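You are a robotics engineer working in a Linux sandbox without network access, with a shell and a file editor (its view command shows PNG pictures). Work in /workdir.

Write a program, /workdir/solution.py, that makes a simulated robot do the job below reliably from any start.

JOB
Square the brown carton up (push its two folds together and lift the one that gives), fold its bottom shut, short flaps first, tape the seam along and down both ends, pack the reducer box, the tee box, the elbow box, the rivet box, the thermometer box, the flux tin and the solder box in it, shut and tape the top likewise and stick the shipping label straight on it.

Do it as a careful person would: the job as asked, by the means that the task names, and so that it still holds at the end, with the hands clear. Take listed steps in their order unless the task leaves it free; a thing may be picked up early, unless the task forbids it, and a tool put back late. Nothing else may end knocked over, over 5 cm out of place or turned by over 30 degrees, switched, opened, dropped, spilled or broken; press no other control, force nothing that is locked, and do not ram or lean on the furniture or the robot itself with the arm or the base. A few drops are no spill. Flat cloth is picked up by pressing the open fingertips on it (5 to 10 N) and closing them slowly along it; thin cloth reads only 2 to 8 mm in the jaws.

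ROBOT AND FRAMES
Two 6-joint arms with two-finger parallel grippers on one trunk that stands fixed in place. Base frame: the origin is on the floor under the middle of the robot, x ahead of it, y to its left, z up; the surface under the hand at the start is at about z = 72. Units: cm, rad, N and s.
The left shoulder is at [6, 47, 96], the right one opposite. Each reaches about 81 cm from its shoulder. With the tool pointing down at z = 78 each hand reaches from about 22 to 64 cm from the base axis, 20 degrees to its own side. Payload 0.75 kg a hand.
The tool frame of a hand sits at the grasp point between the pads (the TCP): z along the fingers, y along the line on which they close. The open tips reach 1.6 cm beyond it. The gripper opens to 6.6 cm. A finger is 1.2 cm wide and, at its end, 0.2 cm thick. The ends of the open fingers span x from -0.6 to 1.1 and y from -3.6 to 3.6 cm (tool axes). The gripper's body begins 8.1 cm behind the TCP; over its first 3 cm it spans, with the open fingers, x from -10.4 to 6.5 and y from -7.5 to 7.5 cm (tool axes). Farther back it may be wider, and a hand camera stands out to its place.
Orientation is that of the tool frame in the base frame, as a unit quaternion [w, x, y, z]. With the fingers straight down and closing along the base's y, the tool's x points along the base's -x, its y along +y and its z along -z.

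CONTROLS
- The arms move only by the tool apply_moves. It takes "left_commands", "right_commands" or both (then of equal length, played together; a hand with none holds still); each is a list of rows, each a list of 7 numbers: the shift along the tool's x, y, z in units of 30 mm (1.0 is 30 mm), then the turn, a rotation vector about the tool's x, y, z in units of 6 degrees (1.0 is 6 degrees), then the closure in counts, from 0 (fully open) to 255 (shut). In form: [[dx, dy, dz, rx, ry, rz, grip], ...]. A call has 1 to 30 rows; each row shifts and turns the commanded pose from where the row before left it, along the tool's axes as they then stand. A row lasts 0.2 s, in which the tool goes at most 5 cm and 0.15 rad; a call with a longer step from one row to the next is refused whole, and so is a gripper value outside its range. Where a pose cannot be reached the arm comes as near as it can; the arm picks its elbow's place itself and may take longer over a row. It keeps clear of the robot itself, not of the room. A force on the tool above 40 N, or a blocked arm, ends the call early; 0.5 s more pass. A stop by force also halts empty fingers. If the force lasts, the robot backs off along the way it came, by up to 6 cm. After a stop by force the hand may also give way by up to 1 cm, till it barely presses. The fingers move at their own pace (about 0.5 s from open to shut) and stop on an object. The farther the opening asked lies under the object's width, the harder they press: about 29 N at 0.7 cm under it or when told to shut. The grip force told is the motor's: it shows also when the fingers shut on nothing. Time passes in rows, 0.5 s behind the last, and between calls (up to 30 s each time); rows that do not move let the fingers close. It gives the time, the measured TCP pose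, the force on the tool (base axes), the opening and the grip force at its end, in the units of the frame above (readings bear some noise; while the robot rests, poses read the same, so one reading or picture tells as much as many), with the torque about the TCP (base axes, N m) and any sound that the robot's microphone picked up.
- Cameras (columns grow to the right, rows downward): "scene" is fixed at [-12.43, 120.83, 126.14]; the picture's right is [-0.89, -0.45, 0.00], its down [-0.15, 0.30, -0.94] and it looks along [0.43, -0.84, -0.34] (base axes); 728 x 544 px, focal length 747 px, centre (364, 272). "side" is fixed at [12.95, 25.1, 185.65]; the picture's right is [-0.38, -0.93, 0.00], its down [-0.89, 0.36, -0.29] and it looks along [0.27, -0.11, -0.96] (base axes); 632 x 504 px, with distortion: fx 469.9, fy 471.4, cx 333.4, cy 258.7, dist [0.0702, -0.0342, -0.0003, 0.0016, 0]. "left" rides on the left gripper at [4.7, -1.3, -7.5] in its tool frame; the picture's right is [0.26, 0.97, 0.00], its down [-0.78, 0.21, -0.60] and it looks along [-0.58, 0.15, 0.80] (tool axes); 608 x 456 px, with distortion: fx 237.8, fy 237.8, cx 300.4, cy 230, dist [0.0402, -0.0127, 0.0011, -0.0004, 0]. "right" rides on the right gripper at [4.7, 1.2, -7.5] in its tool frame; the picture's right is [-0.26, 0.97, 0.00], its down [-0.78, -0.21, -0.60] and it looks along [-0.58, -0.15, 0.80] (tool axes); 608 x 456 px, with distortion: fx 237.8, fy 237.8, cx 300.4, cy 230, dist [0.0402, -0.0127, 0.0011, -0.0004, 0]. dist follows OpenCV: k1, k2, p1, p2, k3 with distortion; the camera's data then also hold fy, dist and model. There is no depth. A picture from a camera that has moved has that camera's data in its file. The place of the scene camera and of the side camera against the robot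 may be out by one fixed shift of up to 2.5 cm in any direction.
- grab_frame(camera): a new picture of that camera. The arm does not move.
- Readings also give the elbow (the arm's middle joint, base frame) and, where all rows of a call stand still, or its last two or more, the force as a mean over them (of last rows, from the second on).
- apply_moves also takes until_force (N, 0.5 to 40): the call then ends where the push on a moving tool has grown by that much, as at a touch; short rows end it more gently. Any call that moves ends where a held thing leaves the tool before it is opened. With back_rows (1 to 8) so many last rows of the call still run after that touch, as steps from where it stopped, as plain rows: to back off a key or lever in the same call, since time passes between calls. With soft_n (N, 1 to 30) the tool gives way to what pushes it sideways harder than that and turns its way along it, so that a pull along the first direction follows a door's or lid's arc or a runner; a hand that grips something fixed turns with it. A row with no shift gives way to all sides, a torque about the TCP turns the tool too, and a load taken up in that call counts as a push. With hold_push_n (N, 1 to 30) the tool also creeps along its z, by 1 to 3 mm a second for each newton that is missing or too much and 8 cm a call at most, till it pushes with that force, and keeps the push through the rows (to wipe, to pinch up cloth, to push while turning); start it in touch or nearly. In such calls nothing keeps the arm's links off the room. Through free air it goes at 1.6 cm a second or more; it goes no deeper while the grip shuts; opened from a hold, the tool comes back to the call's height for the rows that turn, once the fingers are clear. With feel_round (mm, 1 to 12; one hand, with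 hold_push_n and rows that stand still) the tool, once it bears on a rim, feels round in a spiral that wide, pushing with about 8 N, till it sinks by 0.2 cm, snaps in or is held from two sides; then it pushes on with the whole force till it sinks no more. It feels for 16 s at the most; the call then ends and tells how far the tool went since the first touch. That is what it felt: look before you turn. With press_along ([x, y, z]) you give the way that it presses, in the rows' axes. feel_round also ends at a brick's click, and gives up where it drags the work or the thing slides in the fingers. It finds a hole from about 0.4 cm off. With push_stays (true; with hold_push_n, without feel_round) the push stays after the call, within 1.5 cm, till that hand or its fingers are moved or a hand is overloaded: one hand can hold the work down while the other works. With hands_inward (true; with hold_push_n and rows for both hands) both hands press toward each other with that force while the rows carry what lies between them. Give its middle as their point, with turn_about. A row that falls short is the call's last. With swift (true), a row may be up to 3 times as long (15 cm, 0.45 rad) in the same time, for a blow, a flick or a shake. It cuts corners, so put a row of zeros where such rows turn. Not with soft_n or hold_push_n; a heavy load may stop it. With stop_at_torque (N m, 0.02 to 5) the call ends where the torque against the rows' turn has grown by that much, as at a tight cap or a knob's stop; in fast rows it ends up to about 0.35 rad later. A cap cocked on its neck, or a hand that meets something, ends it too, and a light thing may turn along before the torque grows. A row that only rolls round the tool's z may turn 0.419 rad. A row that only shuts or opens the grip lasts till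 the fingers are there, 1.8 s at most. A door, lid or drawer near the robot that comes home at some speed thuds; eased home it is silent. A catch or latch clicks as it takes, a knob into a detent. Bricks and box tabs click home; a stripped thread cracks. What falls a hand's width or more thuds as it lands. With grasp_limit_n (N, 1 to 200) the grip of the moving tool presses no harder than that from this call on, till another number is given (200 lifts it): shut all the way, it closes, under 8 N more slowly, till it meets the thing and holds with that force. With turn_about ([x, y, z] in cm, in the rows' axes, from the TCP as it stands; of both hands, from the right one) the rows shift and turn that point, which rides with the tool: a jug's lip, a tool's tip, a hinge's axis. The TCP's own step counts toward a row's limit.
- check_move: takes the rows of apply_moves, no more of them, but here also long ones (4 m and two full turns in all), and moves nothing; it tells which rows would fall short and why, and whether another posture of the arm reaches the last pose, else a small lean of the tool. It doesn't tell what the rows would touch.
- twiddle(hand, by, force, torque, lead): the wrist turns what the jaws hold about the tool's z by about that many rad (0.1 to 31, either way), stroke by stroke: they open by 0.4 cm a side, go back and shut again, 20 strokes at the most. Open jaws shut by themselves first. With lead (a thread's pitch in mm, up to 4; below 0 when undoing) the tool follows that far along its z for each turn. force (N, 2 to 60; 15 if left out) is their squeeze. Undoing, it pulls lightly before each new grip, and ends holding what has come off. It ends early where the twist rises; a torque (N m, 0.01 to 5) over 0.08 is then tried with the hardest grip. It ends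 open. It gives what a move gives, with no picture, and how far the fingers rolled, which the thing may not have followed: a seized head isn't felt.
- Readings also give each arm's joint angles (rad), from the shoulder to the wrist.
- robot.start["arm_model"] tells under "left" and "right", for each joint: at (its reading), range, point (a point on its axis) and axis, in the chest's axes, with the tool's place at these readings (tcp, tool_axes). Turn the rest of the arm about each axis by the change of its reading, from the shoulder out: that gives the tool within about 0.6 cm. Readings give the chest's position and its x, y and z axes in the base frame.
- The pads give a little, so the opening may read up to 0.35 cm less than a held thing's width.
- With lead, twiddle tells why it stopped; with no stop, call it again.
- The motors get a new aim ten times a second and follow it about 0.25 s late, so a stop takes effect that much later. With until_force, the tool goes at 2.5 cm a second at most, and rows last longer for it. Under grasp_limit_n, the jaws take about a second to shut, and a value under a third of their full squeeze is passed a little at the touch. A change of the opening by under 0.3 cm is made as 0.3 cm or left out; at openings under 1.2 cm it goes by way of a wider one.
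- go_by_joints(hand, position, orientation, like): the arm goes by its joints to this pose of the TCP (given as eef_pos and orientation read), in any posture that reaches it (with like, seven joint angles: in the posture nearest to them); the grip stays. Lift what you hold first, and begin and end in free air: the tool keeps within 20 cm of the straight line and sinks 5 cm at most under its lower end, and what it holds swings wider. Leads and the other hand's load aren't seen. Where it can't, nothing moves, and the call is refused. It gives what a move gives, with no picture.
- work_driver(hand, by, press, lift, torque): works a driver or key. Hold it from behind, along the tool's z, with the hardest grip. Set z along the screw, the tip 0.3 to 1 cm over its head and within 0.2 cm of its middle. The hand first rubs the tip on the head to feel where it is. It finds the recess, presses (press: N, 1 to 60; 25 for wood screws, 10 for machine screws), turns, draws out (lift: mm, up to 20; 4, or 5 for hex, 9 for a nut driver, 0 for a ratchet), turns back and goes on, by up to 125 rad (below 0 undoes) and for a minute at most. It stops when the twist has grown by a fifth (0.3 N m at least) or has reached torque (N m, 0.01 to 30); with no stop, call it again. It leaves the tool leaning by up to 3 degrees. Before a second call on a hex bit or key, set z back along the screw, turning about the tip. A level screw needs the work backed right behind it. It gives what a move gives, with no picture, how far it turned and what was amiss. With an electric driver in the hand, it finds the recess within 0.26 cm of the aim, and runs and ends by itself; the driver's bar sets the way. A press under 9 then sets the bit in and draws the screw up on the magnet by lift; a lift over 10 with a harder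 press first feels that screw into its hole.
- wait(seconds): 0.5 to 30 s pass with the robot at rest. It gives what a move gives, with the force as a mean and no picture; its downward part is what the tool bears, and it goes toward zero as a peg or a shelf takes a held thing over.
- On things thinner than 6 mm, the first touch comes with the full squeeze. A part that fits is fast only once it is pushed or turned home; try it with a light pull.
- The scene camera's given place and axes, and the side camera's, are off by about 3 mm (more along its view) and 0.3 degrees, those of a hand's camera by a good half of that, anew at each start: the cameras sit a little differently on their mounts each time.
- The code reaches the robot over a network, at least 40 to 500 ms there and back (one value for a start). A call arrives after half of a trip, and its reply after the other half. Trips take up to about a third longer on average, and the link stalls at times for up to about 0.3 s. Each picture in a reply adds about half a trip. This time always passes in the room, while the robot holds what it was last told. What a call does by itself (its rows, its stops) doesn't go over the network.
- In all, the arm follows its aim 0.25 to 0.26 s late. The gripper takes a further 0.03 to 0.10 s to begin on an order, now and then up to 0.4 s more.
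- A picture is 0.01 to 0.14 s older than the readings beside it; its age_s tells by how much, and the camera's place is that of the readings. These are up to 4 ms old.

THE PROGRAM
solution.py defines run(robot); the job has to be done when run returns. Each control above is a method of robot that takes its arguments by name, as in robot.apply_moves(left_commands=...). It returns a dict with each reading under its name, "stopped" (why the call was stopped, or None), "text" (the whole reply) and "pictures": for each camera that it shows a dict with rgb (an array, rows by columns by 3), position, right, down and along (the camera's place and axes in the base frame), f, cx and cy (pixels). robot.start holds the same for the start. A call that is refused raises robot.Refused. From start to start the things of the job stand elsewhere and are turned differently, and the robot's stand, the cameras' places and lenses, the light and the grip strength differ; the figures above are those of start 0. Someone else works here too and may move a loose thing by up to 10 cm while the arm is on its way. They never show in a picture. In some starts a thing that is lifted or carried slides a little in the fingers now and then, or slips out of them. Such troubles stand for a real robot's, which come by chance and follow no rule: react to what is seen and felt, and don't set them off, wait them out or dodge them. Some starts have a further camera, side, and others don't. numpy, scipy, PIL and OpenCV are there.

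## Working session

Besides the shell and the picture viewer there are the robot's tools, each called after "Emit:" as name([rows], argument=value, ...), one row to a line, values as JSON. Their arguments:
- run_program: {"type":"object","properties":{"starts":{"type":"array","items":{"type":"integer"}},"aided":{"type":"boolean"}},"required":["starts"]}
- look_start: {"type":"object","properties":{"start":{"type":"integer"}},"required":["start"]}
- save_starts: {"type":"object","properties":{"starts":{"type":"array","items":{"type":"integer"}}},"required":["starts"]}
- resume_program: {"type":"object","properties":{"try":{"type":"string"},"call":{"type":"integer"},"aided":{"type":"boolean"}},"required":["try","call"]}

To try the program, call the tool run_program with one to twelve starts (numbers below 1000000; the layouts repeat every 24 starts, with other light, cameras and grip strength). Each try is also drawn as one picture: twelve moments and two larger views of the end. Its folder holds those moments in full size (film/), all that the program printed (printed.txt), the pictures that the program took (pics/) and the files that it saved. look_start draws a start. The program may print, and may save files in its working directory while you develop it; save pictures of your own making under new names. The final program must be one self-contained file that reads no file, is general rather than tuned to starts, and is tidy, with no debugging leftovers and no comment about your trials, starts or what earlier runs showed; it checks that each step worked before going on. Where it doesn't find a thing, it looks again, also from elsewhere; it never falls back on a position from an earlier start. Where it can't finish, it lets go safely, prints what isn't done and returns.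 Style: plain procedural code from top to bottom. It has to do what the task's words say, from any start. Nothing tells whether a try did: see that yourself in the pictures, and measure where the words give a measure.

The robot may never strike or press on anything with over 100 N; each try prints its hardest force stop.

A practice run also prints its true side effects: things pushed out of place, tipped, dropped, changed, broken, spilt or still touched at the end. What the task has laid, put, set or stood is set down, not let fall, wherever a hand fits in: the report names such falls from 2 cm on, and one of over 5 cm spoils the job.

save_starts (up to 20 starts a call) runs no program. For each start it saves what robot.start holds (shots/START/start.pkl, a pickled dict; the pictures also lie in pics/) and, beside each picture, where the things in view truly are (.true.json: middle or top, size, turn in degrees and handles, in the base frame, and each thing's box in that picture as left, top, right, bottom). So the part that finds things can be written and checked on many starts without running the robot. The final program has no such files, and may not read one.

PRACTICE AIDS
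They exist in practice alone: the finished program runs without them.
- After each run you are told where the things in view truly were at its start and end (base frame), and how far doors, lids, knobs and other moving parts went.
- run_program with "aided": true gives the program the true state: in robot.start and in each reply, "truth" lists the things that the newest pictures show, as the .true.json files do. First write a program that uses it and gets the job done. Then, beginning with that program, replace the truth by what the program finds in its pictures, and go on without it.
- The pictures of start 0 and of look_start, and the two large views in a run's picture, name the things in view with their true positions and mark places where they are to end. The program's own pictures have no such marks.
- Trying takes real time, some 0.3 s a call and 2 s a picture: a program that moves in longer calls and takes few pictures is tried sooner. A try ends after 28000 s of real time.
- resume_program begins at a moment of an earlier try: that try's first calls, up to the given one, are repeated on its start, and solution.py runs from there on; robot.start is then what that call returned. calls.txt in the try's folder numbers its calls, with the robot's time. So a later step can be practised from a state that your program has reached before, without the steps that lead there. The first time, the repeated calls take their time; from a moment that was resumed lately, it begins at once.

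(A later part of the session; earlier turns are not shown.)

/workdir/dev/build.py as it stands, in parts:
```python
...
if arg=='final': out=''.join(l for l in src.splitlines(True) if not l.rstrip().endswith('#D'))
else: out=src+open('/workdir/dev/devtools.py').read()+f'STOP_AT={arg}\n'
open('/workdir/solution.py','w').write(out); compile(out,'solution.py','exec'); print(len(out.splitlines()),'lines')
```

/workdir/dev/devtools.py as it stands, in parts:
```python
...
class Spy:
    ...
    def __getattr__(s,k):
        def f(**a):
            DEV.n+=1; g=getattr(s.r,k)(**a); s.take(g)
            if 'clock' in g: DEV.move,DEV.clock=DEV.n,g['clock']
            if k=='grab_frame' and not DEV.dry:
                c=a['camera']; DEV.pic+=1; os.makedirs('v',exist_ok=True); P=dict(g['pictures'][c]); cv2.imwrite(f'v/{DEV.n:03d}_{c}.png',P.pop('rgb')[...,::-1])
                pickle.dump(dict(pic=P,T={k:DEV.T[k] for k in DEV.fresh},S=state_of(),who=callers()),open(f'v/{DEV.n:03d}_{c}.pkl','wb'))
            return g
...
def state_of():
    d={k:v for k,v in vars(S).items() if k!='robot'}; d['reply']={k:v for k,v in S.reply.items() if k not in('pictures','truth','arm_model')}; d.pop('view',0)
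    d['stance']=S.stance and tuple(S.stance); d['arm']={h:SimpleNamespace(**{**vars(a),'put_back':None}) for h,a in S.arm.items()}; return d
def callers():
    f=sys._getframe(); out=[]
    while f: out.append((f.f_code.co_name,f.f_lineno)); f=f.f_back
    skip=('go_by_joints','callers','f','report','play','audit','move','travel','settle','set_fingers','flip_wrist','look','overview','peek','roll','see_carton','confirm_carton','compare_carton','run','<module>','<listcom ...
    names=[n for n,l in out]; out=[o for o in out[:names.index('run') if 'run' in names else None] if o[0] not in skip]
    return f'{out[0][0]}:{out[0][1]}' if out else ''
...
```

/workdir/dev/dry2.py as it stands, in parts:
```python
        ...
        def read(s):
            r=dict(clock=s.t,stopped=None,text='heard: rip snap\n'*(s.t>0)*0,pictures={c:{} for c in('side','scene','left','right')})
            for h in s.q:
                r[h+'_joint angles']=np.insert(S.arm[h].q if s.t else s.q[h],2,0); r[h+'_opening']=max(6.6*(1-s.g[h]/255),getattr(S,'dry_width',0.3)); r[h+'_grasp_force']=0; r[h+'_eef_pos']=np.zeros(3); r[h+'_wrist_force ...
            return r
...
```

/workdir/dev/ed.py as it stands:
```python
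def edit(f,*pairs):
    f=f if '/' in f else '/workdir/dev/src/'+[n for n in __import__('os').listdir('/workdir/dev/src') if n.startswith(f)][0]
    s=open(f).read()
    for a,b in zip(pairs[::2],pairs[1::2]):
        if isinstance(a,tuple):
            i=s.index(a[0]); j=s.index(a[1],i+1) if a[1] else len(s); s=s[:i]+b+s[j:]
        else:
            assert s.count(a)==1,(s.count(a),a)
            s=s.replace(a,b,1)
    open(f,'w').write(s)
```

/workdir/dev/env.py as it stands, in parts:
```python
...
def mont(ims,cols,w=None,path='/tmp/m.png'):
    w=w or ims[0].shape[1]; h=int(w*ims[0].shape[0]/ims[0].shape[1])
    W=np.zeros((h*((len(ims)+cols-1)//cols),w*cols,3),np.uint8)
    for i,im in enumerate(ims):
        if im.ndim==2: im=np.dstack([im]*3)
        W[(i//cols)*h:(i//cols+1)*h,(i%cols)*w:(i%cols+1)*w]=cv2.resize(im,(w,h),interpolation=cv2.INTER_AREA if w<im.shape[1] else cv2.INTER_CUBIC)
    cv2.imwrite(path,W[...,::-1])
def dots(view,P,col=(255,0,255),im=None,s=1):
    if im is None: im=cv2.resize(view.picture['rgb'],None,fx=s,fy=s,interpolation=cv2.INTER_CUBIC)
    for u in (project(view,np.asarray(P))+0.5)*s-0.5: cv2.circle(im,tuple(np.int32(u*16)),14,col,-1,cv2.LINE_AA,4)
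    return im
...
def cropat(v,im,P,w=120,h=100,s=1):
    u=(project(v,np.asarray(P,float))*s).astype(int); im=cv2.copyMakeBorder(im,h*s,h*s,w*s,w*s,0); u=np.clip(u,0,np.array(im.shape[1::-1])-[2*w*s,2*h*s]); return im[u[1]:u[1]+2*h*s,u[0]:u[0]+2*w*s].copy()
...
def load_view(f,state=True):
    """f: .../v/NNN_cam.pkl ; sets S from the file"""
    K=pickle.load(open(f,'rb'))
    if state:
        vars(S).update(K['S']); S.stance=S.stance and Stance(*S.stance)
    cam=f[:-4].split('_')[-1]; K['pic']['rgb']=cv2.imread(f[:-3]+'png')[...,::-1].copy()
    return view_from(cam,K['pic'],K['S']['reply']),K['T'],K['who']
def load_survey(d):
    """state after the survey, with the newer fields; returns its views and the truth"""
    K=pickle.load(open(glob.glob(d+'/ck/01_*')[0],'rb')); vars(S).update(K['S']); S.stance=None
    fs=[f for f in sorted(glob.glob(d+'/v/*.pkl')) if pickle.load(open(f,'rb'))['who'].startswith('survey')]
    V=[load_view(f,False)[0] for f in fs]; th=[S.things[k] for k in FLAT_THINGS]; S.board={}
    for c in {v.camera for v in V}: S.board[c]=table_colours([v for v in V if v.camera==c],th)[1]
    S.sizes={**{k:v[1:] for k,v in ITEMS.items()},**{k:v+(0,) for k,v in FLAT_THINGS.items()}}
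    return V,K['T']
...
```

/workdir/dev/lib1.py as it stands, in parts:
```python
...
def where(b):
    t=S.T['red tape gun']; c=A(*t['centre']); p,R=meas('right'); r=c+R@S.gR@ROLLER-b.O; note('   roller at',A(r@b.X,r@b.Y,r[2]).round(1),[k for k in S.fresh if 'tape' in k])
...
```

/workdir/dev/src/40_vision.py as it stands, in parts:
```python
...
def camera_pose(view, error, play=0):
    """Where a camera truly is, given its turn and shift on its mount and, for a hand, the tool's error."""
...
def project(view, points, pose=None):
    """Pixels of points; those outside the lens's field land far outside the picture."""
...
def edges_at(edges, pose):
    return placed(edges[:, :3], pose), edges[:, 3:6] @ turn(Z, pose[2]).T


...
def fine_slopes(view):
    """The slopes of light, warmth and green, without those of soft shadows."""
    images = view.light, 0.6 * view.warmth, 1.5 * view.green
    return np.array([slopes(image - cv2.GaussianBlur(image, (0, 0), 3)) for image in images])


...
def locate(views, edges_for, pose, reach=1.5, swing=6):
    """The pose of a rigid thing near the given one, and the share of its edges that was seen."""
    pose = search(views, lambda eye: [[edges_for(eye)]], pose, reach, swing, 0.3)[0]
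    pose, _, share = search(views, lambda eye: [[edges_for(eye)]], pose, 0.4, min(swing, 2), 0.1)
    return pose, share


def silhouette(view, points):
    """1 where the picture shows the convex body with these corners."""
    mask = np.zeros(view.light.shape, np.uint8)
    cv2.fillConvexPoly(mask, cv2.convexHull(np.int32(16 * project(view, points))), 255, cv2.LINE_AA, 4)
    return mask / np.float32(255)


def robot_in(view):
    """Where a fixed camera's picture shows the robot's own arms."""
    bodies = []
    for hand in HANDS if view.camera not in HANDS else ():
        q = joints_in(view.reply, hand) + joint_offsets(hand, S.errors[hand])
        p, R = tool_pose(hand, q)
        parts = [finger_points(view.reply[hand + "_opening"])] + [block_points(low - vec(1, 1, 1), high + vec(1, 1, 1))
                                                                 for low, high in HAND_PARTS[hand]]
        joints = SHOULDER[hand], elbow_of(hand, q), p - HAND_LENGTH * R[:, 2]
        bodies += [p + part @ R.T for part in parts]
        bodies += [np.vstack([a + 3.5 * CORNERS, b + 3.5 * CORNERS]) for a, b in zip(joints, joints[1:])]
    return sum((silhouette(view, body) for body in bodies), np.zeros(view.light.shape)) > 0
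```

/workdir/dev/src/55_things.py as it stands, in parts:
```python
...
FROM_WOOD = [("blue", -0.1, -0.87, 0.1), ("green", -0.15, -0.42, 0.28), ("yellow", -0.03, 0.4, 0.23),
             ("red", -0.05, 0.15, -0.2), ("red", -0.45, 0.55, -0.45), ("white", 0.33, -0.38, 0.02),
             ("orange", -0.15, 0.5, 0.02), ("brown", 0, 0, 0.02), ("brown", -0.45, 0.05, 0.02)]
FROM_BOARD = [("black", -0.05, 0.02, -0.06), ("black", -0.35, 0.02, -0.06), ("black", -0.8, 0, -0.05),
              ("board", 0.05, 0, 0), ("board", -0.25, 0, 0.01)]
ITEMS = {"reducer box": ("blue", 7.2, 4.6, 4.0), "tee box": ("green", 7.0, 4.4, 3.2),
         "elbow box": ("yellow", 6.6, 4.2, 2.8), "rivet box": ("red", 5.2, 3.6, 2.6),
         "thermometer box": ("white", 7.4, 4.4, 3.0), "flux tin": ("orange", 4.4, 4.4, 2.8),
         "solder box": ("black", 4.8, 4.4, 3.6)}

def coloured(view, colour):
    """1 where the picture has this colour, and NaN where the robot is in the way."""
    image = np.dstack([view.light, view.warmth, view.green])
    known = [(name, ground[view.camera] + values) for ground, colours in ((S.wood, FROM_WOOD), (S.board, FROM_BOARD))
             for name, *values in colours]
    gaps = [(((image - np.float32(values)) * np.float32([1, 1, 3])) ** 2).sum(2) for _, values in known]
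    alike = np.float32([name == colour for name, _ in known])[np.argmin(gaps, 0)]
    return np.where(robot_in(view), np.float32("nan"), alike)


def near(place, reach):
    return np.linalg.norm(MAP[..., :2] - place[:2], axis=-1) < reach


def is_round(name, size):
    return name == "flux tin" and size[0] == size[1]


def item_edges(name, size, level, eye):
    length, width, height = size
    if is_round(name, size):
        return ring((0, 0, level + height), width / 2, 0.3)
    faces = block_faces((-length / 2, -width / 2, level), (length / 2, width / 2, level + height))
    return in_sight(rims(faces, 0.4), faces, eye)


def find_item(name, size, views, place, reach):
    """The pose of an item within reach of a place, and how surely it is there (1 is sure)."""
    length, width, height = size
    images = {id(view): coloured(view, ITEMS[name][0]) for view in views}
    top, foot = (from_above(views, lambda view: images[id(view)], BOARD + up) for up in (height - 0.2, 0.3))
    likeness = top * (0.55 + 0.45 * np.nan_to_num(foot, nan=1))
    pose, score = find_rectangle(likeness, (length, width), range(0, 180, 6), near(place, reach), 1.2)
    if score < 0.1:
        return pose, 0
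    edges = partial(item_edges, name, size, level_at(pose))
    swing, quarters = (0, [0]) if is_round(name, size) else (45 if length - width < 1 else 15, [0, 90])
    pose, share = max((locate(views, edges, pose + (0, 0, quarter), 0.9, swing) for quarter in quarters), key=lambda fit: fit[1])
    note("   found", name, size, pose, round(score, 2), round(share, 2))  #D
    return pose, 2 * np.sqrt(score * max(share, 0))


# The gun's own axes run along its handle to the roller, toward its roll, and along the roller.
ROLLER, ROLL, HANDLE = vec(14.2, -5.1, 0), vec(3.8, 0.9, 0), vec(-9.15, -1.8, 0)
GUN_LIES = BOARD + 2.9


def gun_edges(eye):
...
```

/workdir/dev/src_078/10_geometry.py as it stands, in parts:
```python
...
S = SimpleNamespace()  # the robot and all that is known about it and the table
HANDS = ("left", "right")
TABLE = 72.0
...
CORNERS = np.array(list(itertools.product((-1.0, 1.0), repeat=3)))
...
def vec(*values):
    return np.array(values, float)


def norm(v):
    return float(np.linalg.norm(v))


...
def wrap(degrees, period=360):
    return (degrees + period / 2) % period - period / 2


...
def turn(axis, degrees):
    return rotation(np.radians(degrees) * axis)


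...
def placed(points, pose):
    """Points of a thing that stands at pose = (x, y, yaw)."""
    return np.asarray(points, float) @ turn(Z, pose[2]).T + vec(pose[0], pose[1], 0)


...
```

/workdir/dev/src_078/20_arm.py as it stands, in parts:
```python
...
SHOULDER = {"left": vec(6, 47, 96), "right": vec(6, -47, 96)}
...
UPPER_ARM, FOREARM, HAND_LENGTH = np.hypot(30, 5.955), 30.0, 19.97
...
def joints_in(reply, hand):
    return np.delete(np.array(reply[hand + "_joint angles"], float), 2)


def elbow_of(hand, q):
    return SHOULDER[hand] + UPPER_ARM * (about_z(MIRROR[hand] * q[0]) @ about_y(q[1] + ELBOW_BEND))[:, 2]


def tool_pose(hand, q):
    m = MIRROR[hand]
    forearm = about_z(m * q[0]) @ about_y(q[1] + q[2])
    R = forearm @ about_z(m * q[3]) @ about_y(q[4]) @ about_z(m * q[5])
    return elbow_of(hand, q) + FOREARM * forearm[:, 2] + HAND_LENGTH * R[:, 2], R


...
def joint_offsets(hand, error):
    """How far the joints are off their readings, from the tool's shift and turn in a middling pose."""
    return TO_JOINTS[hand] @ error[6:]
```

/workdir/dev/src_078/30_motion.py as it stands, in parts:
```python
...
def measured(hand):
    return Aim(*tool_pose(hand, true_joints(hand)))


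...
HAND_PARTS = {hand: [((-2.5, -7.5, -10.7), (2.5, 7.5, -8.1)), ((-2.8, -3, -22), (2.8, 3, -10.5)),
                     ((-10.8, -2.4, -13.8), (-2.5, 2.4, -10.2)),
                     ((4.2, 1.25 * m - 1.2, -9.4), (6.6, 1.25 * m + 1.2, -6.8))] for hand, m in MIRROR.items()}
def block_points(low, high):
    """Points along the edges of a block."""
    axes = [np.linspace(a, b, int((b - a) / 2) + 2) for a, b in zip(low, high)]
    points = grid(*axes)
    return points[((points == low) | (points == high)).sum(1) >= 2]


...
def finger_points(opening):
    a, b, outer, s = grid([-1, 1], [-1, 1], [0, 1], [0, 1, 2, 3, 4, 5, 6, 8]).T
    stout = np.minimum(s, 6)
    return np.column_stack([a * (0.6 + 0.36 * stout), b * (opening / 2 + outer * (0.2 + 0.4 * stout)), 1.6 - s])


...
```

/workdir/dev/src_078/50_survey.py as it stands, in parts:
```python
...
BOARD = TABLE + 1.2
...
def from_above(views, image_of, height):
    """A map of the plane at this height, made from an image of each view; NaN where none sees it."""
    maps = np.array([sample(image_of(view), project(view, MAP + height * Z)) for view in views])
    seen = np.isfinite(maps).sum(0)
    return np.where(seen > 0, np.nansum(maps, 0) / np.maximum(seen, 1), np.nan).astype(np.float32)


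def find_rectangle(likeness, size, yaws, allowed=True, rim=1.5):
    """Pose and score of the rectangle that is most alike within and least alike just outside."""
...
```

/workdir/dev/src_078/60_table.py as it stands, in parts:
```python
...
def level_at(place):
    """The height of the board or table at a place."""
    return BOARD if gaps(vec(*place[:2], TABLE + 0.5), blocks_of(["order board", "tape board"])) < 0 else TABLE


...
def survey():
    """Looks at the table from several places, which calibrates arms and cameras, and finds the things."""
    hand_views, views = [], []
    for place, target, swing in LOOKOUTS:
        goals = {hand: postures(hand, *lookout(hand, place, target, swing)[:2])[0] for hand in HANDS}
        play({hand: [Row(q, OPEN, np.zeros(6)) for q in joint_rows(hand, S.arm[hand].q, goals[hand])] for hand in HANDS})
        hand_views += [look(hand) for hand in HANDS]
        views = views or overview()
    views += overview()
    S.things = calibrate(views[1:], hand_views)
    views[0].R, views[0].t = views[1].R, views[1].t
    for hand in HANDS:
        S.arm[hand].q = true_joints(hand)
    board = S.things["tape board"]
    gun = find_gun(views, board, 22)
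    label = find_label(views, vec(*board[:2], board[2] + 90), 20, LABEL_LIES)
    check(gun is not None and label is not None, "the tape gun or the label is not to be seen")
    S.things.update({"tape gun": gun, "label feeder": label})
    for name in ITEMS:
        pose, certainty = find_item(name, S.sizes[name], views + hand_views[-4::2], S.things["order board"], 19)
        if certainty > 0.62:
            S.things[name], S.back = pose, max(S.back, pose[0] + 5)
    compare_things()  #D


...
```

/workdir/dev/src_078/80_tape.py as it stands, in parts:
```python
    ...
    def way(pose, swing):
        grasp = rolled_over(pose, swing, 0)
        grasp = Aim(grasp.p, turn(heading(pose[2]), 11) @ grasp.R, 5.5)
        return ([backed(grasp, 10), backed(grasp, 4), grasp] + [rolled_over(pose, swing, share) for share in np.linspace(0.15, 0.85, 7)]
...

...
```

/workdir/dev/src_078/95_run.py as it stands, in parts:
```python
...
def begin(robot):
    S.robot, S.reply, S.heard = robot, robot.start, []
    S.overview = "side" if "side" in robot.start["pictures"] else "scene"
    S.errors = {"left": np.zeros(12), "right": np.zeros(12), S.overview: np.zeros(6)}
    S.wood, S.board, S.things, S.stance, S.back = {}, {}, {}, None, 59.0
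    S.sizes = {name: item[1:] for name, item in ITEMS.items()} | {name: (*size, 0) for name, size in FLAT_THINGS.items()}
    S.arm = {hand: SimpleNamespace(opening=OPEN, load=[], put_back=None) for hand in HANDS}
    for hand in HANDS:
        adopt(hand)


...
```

```bash
cd /workdir/dev && grep -n "found\|THINGS" ../runs/078_start7/log.txt | head -14 | cut -c1-250; cat > /tmp/a.py <<'E'
exec(open('/workdir/dev/env.py').read())
ims=[]
for n in ('366_left','370_left','364_side'):
    v,T,who=load_view(f'/workdir/runs/078_start7/v/{n}.pkl')
    print(S.wood[v.camera],S.board[v.camera]); print(T.get('solder box'))
    ims+= [v.picture['rgb'],np.uint8(255*np.nan_to_num(coloured(v,'black'),nan=0.5))]
mont(ims,2,600)
E
python3 /tmp/a.py
```

```text
8:found carton [37.5 1.5 -90 ] 0.51
9:found order board [40 39 108] 0.68
10:found tape board [41 -35.5 -88 ] 0.57
12:found gun [41.8 -28.5 -0 ] 0.65 0.58
13:found label [49.3 -44.8 -0.2] 0.78 0.3
14:found reducer box (7.2, 4.6, 4.0) [51.2 46.4 109.2] 0.68 0.52
15:found tee box (7.0, 4.4, 3.2) [54.2 36.5 104 ] 0.76 0.62
16:found elbow box (6.6, 4.2, 2.8) [43.7 44.1 108.4] 0.83 0.64
17:found rivet box (5.2, 3.6, 2.6) [46.8 34.1 110.4] 0.76 0.67
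18:found thermometer box (7.4, 4.4, 3.0) [36.3 41.8 105.2] 0.85 0.6
19:found flux tin (4.4, 4.4, 2.8) [39.3 31.9 78 ] 0.16 0.68
20:found solder box (4.8, 4.4, 3.6) [29.3 39.9 110 ] 0.36 0.2
21:[20] THINGS carton[0.4 0.1 -0.2] order[0.6 0.1 0.1] tape[0.1 -0.8 -0.2] tape[-0.1 -0.3 0 ] label[0.3 -0.8 -0.2] reducer[0.7 -0.1 0.2] tee[0.6 -0.1 0 ] elbow[0.6 0 0.4] rivet[0.6 -0.1 -0.6] thermometer[0.7 0 0.2] flux[0.6 0 -29 ] missing ['solder b
26:found carton [39 0.5 -90 ] 0.46
[ 5.02  0.46 -0.02] [4.72 0.01 0.06]
{'name': 'solder box', 'centre': [28.2, 39.4, 75.0], 'size': [4.8, 4.4, 3.6], 'yaw': -70.0, 'tilt': 0, 'foot_top_z': [73.2, 76.8]}
[ 5.02  0.46 -0.02] [4.72 0.01 0.06]
{'name': 'solder box', 'centre': [28.2, 39.4, 75.0], 'size': [4.8, 4.4, 3.6], 'yaw': -70.0, 'tilt': 0, 'foot_top_z': [73.2, 76.8]}
[ 4.96  0.52 -0.04] [4.62 0.08 0.05]
{'name': 'solder box', 'centre': [28.2, 39.4, 75.0], 'size': [4.8, 4.4, 3.6], 'yaw': -70.0, 'tilt': 0, 'foot_top_z': [73.2, 76.8]}
```

View /tmp/m.png

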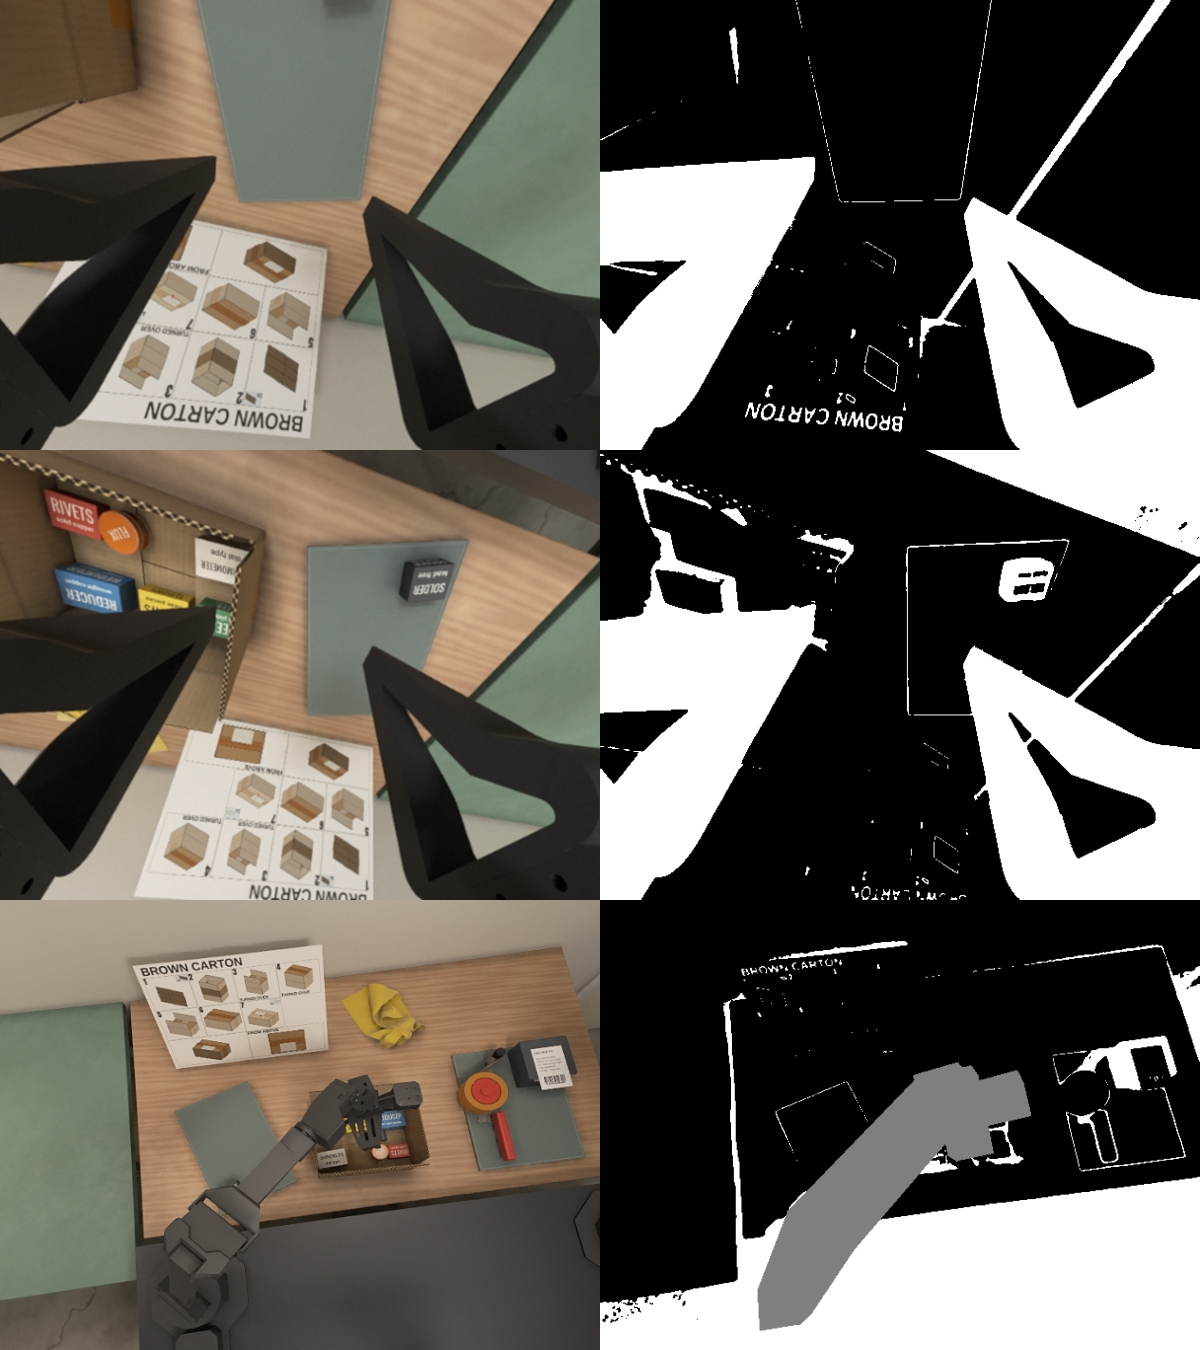

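```bash
cd /workdir/dev && cat itemtest.py; cat > /tmp/a.py <<'E'
exec(open('/workdir/dev/env.py').read())
V,T=load_survey('/workdir/runs/078_start7')
print([v.camera for v in V])
side=[v for v in V if v.camera=='side']; hv=[v for v in V if v.camera!='side']
ims=[]
for v in side+hv[-4::2]+[hv[0],hv[2],hv[4],hv[6]]:
    P=vec(*T['solder box']['centre'])
    ims+= [cropat(v,v.picture['rgb'],P,80,60),cropat(v,np.uint8(255*np.nan_to_num(coloured(v,'black'),nan=0.5)),P,80,60)]
mont(ims,4,300)
E
python3 /tmp/a.py
```

```text
exec(open('/workdir/dev/env.py').read())
import os
note=lambda *a:None
S.sizes={**{k:v[1:] for k,v in ITEMS.items()},**{k:v+(0,) for k,v in FLAT_THINGS.items()}}; S.wood,S.board={},{}
for s in sorted(map(int,os.listdir('/workdir/shots')))[int(sys.argv[1])::2]:
    noerr(); r=pickle.load(open(f'/workdir/shots/{s}/start.pkl','rb')); v=view_from('side',r['pictures']['side'],r)
    T={t['name']:t for t in json.load(open(glob.glob(f'/workdir/shots/{s}/pics/*side.true.json')[0]))['things']}
    try: S.things=calibrate([v],[])
    except Trouble as e: print(s,e); continue
    M=robot_in(v); out=[]; E={}
    for k in ITEMS:
        if k not in T: continue
        p,c=find_item(k,S.sizes[k],[v],S.things['order board'],19); t=T[k]
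        u=project(v,placed(grid(span(2,1),span(2,1),[t['foot_top_z'][1]]),vec(*t['centre'][:2],t['yaw']))); cover=np.nanmean(sample(np.float32(M),u[None]))
        E[k]=(vec(*(p[:2]-t['centre'][:2]),0 if k=='flux tin' else wrap(p[2]-t['yaw'],180)),c,cover)
    good=[e[:2] for e,c,cv in E.values() if c>0.9]; m=np.median(good,0) if good else 0
    print(s,' '.join(f"{k[:3]} {c:.2f}"+('' if norm(e[:2]-m)<0.8 and abs(e[2])<5 else f'!!{norm(e[:2]-m):.1f},{e[2]:.0f}')+(f'(hid{cv:.1f})' if cv>0.1 else '') for k,(e,c,cv) in E.items() if (c<0.9 or norm(e[:2]-m)>0.8 or abs(e[2])>5) and not(cv>0.5 and c<0.6)))
['left', 'right', 'side', 'left', 'right', 'left', 'right', 'left', 'right', 'left', 'right', 'left', 'right', 'side']
```

View /tmp/m.png

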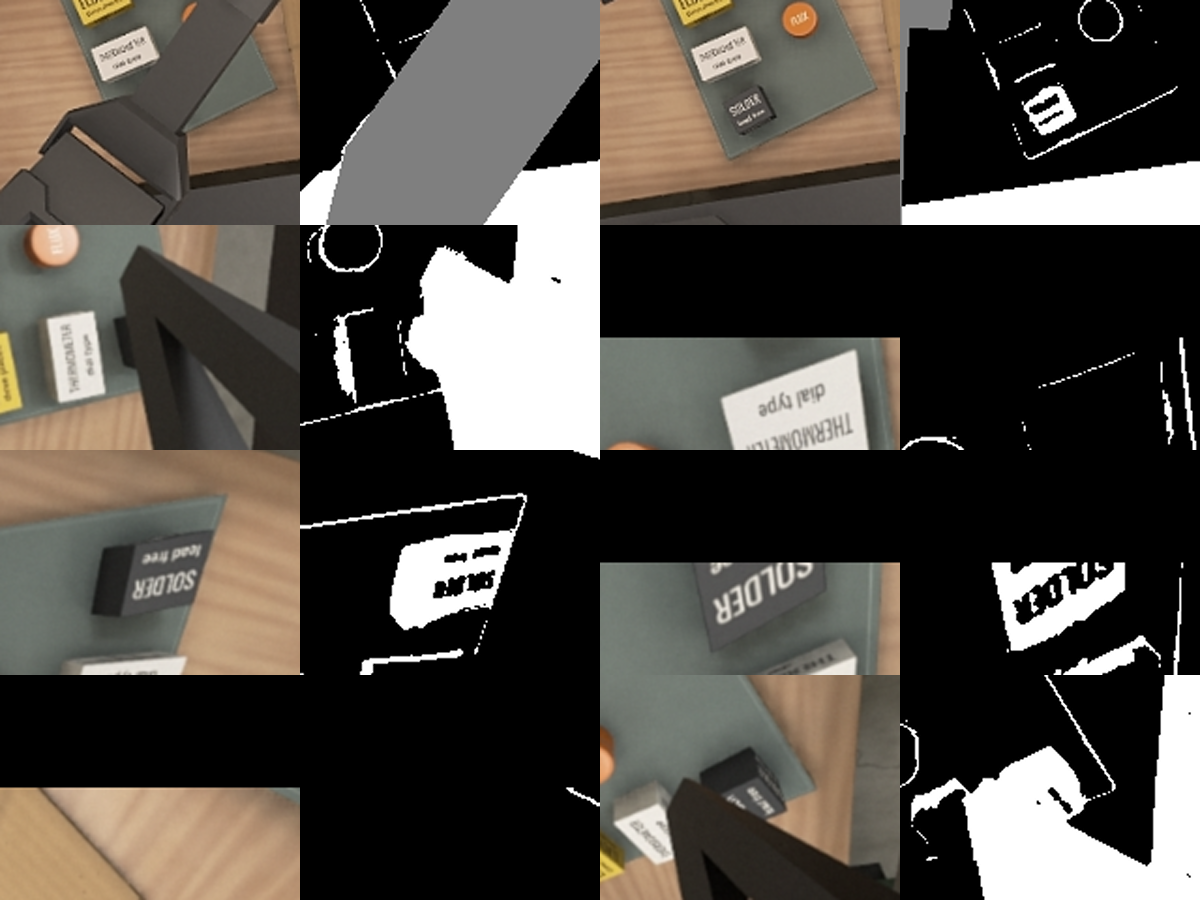

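```bash
cd /workdir/dev && cat > /tmp/e.py <<'E'
exec(open('ed.py').read())
edit('40', ('def robot_in(view):',None), '''def robot_in(view):
    """Where a fixed camera's picture shows the robot's own arms, or a hand camera's its fingers."""
    bodies = []
    for hand in [view.camera] if view.camera in HANDS else HANDS:
        q = joints_in(view.reply, hand) + joint_offsets(hand, S.errors[hand])
        p, R = tool_pose(hand, q)
        fingers = finger_points(view.reply[hand + "_opening"] + 0.01)
        parts = [fingers[side * fingers[:, 1] > 0] for side in (1, -1)]
        if hand != view.camera:
            parts += [block_points(low - vec(1, 1, 1), high + vec(1, 1, 1)) for low, high in HAND_PARTS[hand]]
            joints = SHOULDER[hand], elbow_of(hand, q), p - HAND_LENGTH * R[:, 2]
            bodies += [np.vstack([a + 3.5 * CORNERS, b + 3.5 * CORNERS]) for a, b in zip(joints, joints[1:])]
        bodies += [p + part @ R.T for part in parts]
    return cv2.dilate(sum(silhouette(view, body) for body in bodies), np.ones((7, 7))) > 0
''')
edit('60','''    views[0].R, views[0].t = views[1].R, views[1].t
''','''    views[0].R, views[0].t = views[1].R, views[1].t
    flat = placed(CORNERS * vec(22, 15, 1) + BOARD * Z, S.things["carton"])
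    S.background = fine_slopes(views[1]) * (1 - silhouette(views[1], flat))
''')
edit('95','''S.wood, S.board, S.things, S.stance, S.back = {}, {}, {}, None, 59.0''','''S.wood, S.board, S.things, S.stance, S.back, S.background = {}, {}, {}, None, 59.0, 0''')
edit('/workdir/dev/devtools.py',"S=state_of(),who=callers())","S={**state_of(),'background':0},who=callers())")
E
python3 /tmp/e.py; echo "S.background=0" >> env.py; cat > /tmp/a.py <<'E'
exec(open('/workdir/dev/env.py').read())
ims=[]
for d in ('078_start20','078_start16','078_start7','070_start15','070_start2'):
  for f in sorted(glob.glob(f'/workdir/runs/{d}/v/*_left.pkl')):
    K=pickle.load(open(f,'rb'))
    if K['who'].startswith('hover') and 'flux tin' in K['T'] and 'flux tin' in K['S']['things'] and 'thermometer box' not in K['S']['things']:
        v,T,who=load_view(f); P=vec(*T['flux tin']['centre'])
        im=v.picture['rgb'].copy(); M=robot_in(v); im[M]=im[M]//2+np.uint8([0,0,100])
        ims+=[cropat(v,im,P,160,120),cropat(v,np.uint8(255*np.nan_to_num(coloured(v,'orange'),nan=0.5)),P,160,120)]
        u=project(v,P+1.4*Z+vec(1.2,1.2,0)).astype(int); print(f[-30:],v.light[u[1],u[0]]-S.wood['left'][0],v.warmth[u[1],u[0]]-S.wood['left'][1],v.green[u[1],u[0]]-S.wood['left'][2],S.wood['left'])
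mont(ims,4,320)
E
python3 /tmp/a.py
```

```text
uns/078_start20/v/277_left.pkl 0.1985941 -0.13911128 -0.0027329829 [ 4.98  0.57 -0.02]
uns/078_start20/v/289_left.pkl -0.33474684 0.8899219 0.036059983 [ 4.98  0.57 -0.02]
uns/078_start16/v/291_left.pkl -0.30865574 0.78268456 0.020665178 [5.16 0.45 0.01]
runs/078_start7/v/353_left.pkl 0.106469154 0.2557501 -0.035296835 [ 5.02  0.46 -0.02]
```

View /tmp/m.png

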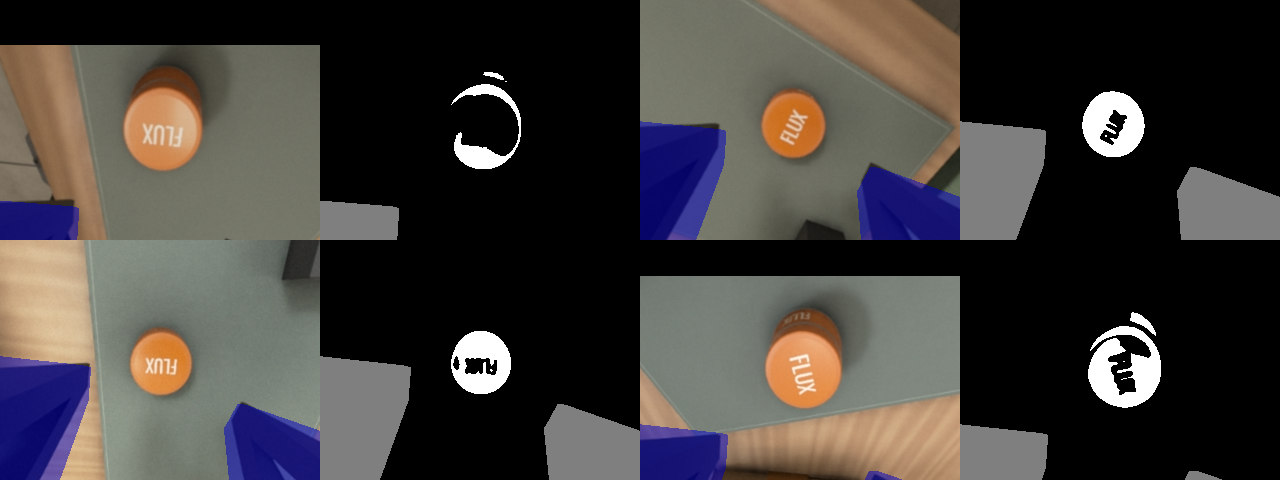

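```bash
cd /workdir/dev && cat > /tmp/e.py <<'E'
exec(open('ed.py').read())
edit('55', ('def coloured(view, colour):','def near(place'), '''def coloured(view, colour):
    """1 where the picture has this colour or one of these, and NaN where the robot is in the way."""
    image = np.dstack([view.light, view.warmth, view.green])
    known = [(name, ground[view.camera] + values) for ground, colours in ((S.wood, FROM_WOOD), (S.board, FROM_BOARD))
             for name, *values in colours]
    gaps = [(((image - np.float32(values)) * np.float32([1, 1, 3])) ** 2).sum(2) for _, values in known]
    alike = np.float32([name in colour for name, _ in known])[np.argmin(gaps, 0)]
    return np.where(robot_in(view), np.float32("nan"), alike)


def patches_of(colour, views, height):
    """A map of how much each place looks like the top of a small thing of this colour and height."""
    images = {id(view): coloured(view, colour) for view in views}
    top, foot = (from_above(views, lambda view: images[id(view)], BOARD + up) for up in (height - 0.2, 0.3))
    large = cv2.morphologyEx(np.nan_to_num(top, nan=1), cv2.MORPH_OPEN, cv2.getStructuringElement(cv2.MORPH_ELLIPSE, (21, 21)))
    return np.nan_to_num(top - large) * (0.55 + 0.45 * np.nan_to_num(foot, nan=1))


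''', ('def find_item(name','# The gun\'s own axes'), '''def find_item(name, size, views, place, reach):
    """The pose of an item within reach of a place, and how surely it is there (1 is sure)."""
    length, width, height = size
    likeness = patches_of(ITEMS[name][0], views, height)
    if name == "flux tin":  # its lid shines as pale as the table
        likeness = np.maximum(likeness, 0.7 * patches_of(("orange", "brown"), views, height))
    swing, quarters = (0, [0]) if is_round(name, size) else (45 if length - width < 1 else 15, [0, 90])
    allowed, fits = near(place, reach), [(place, 0)]
    for _ in range(3):
        rough, score = find_rectangle(likeness, (length, width), range(0, 180, 6), allowed, 1.2)
        if score < 0.1 or fits[-1][1] > 1.1:
            break
        allowed = allowed & ~near(rough, 4)
        for quarter in quarters:
            pose, share = locate(views, partial(item_edges, name, size, level_at(rough)), rough + (0, 0, quarter), 1.2, swing)
            fits.append((pose, 2 * np.sqrt(score * max(share, 0))))
            note("   found", name, size, pose, round(score, 2), round(share, 2))  #D
    return max(fits, key=lambda fit: fit[1])


''')
E
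python3 /tmp/e.py; cat > itembench.py <<'E'
import sys,os
os.environ['OMP_NUM_THREADS']='1'
exec(open('/workdir/dev/env.py').read())
cv2.setNumThreads(1)
def note(*a): pass
def line_(k,p,c,t):
    e=vec(*(p[:2]-t['centre'][:2]),0 if k=='flux tin' else wrap(p[2]-t['yaw'],180 if k!='solder box' else 90))
    return f"{k[:3]} {c:.2f}"+('' if norm(e[:2])<1.3 and abs(e[2])<6 else f'!!{norm(e[:2]):.1f},{e[2]:.0f}')
if sys.argv[1]=='survey':
    seen=set()
    for d in sorted(glob.glob('/workdir/runs/0[6-9]*_start*'))[::-1]:
        s=d.split('start')[1]
        if not glob.glob(d+'/ck/01_*') or s in seen: continue
        seen.add(s)
        try: V,T=load_survey(d)
        except Exception as e: print(d,e); continue
        for v in V: v.R,v.t=camera_pose(v,S.errors[v.camera])
        side=[v for v in V if v.camera=='side']; hv=[v for v in V if v.camera!='side']
        print(d[-11:],' '.join(line_(k,*find_item(k,S.sizes[k],side+hv[-4::2],S.things['order board'],19),T[k]) for k in ITEMS),flush=True)
else:
    for d in ('078_start20','078_start16','078_start7','070_start15','070_start2'):
        out=[]
        for f in sorted(glob.glob(f'/workdir/runs/{d}/v/*_left.pkl')):
            K=pickle.load(open(f,'rb'))
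            if not K['who'].startswith(('hover','look_for')): continue
            v,T,who=load_view(f)
            if not hasattr(S,'sizes') or 'solder box' not in S.sizes: continue
            left=[k for k in ITEMS if k in S.things or (k=='solder box' and d=='078_start7')]
            if who.startswith('hover'):
                k=left[0]
                if k in T: out.append(line_(k,*find_item(k,ITEMS[k][1:],[v],S.things.get(k,vec(20,38,0)),12),T[k]))
            else:
                k='solder box' if d=='078_start7' else 'flux tin'; p=measured('left').p
                pose,c=find_item(k,ITEMS[k][1:],[v],p,30); out.append('L:'+(line_(k,pose,c,T[k]) if k in T else f'none {c:.2f}'))
        print(d,' '.join(out),flush=True)
E
(python3 itembench.py survey > /tmp/s.txt 2>&1 & timeout 550 python3 itembench.py hover > /tmp/h.txt 2>&1; wait); cat /tmp/s.txt /tmp/h.txt
```

```text
/078_start7 red 1.24 tee 1.33 elb 1.44 riv 1.43 the 1.38 flu 1.11 sol 0.77!!1.0,6
078_start20 red 1.23 tee 1.42 elb 1.55 riv 1.41 the 1.41 flu 1.40 sol 0.88
078_start16 red 1.25 tee 1.21 elb 1.47 riv 1.46 the 1.37 flu 1.00 sol 1.01
078_start11 red 1.29 tee 1.38 elb 1.39 riv 1.50 the 1.43 flu 1.31 sol 0.73
/072_start5 red 1.10 tee 1.23 elb 1.45 riv 1.39 the 1.25 flu 1.40 sol 0.85
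/072_start2 red 1.24 tee 1.35 elb 1.50 riv 1.39 the 1.49 flu 1.50 sol 0.84
/071_start8 red 1.20 tee 1.41 elb 1.49 riv 1.45 the 1.47 flu 1.30 sol 0.86
071_start23 red 1.17 tee 1.20 elb 1.41 riv 1.42 the 1.40 flu 1.41 sol 0.84
070_start15 red 1.21 tee 1.34 elb 1.22 riv 1.44 the 1.37 flu 1.45 sol 0.93
/066_start4 red 1.10 tee 1.18 elb 1.40 riv 1.29 the 1.23 flu 1.39 sol 1.00
066_start22 red 1.10 tee 1.08 elb 1.32 riv 1.21 the 1.43 flu 1.35 sol 0.89
078_start20 red 1.43 tee 1.40 elb 1.60 riv 1.63 the 1.56 flu 1.28 L:flu 1.64 flu 1.67 sol 1.00 sol 1.11
078_start16 red 1.28 tee 1.37 elb 1.49 riv 1.56 the 1.46 L:flu 0.79!!31.4,0 L:flu 0.60!!47.1,0 L:flu 1.53 flu 1.60 sol 1.01
078_start7 red 1.45 tee 1.51 elb 1.66 riv 1.53 the 1.64 flu 1.51 L:sol 0.41!!28.6,-20 L:sol 0.71!!28.5,-13 L:sol 0.85 sol 0.47!!10.5,-20 L:sol 0.38!!28.9,-26 L:sol 0.76!!24.7,-22 L:sol 0.92 sol 0.00!!9.8,-20 L:sol 0.42!!28.4,-21 L:sol 0.74!!24.7,-22 L:sol 0.95 sol 0.39!!10.3,-21 L:sol 0.40!!23.4,-21 L:sol 0.81!!28.5,-20 L:sol 0.85 L:sol 0.00!!27.6,-9 L:sol 0.40!!22.8,-26
070_start15 
070_start2 
```

```bash
cd /workdir/dev && cat > /tmp/e.py <<'E'
exec(open('ed.py').read())
edit('55', '''    images = {id(view): coloured(view, colour) for view in views}
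''','''    images = {id(view): without_print(view, coloured(view, colour)) for view in views}
''','''def patches_of(''','''def without_print(view, image):
    """The image of a colour with its gaps of the width of letters filled."""
    width = int(1.1 * view.picture["f"] / (view.t[2] - TABLE)) // 2 * 2 + 1
    white = cv2.dilate(coloured(view, "white"), np.ones((3, 3))) > 0
    return np.where(white & np.isfinite(image), cv2.morphologyEx(np.nan_to_num(image), cv2.MORPH_CLOSE, np.ones((width, width))), image)


def patches_of(''')
E
cp src/55_things.py /tmp/55.bak; python3 /tmp/e.py; sed -i 's/for k in ITEMS),flush/for k in list(ITEMS)[-2:]),flush/' itembench.py; (python3 itembench.py survey > /tmp/s.txt 2>&1 & timeout 550 python3 itembench.py hover > /tmp/h.txt 2>&1; wait); cat /tmp/s.txt /tmp/h.txt; cat > /tmp/a.py <<'E'
exec(open('/workdir/dev/env.py').read())
ims=[]
for n in ('368_left','370_left'):
    v,T,who=load_view(f'/workdir/runs/078_start7/v/{n}.pkl')
    p,c=find_item('solder box',ITEMS['solder box'][1:],[v],measured('left').p,30)
    ims+= [dots(v,edges_at(item_edges('solder box',ITEMS['solder box'][1:],level_at(p),(v.t-vec(*p[:2],0))@turn(Z,p[2])),p)[0]),np.uint8(255*np.nan_to_num(without_print(v,coloured(v,'black')),nan=0.5))]
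mont(ims,2,600)
E
python3 /tmp/a.py
```

```text
/078_start7 flu 1.11 sol 0.85!!1.0,6
078_start20 flu 1.40 sol 0.89
078_start16 flu 1.02 sol 1.11
078_start11 flu 1.33 sol 0.87
/072_start5 flu 1.40 sol 1.01
/072_start2 flu 1.50 sol 0.92
/071_start8 flu 1.36 sol 0.95
071_start23 flu 1.41 sol 0.95
070_start15 flu 1.45 sol 0.98
/066_start4 flu 1.39 sol 1.08
066_start22 flu 1.35 sol 0.96
078_start20 red 1.66 tee 1.62 elb 1.60 riv 1.85 the 1.67 flu 1.38 L:flu 1.64 flu 1.70 sol 1.29 sol 1.36
078_start16 red 1.53 tee 1.58 elb 1.49 riv 1.69 the 1.54 L:flu 0.79!!31.4,0 L:flu 0.60!!47.1,0 L:flu 1.53 flu 1.62 sol 1.26
078_start7 red 1.72 tee 1.70 elb 1.66 riv 1.71 the 1.68 flu 1.59 L:sol 0.41!!28.6,-20 L:sol 0.71!!28.5,-13 L:sol 1.00 sol 0.47!!10.5,-20 L:sol 0.38!!28.9,-26 L:sol 0.76!!24.7,-22 L:sol 0.98 sol 0.00!!9.8,-20 L:sol 0.42!!28.4,-21 L:sol 0.74!!24.7,-22 L:sol 1.02 sol 0.39!!10.3,-21 L:sol 0.40!!23.4,-21 L:sol 0.81!!28.5,-20 L:sol 0.90 L:sol 0.00!!27.6,-9 L:sol 0.40!!22.8,-26
070_start15 
070_start2 
   found solder box (4.8, 4.4, 3.6) [31.8 15.  -0.8] 0.5 0.25
   found solder box (4.8, 4.4, 3.6) [31.9 14.7 92.8] 0.5 0.25
   found solder box (4.8, 4.4, 3.6) [32.2 11.2 96.8] 0.44 0.29
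   found solder box (4.8, 4.4, 3.6) [ 31.8  11.2 180.4] 0.44 0.27
   found solder box (4.8, 4.4, 3.6) [44.7 14.  88. ] 0.4 0.18
   found solder box (4.8, 4.4, 3.6) [ 44.4  15.2 182. ] 0.4 0.21
   found solder box (4.8, 4.4, 3.6) [ 28.9  39.5 110.8] 0.55 0.46
   found solder box (4.8, 4.4, 3.6) [ 28.7  39.2 201.6] 0.55 0.32
   found solder box (4.8, 4.4, 3.6) [32.7 12.7 94. ] 0.3 0.23
   found solder box (4.8, 4.4, 3.6) [ 31.5  13.7 175.6] 0.3 0.19
   found solder box (4.8, 4.4, 3.6) [18.6 51.2 88.4] 0.26 0.28
   found solder box (4.8, 4.4, 3.6) [ 20.3  51.5 269.6] 0.26 0.18
```

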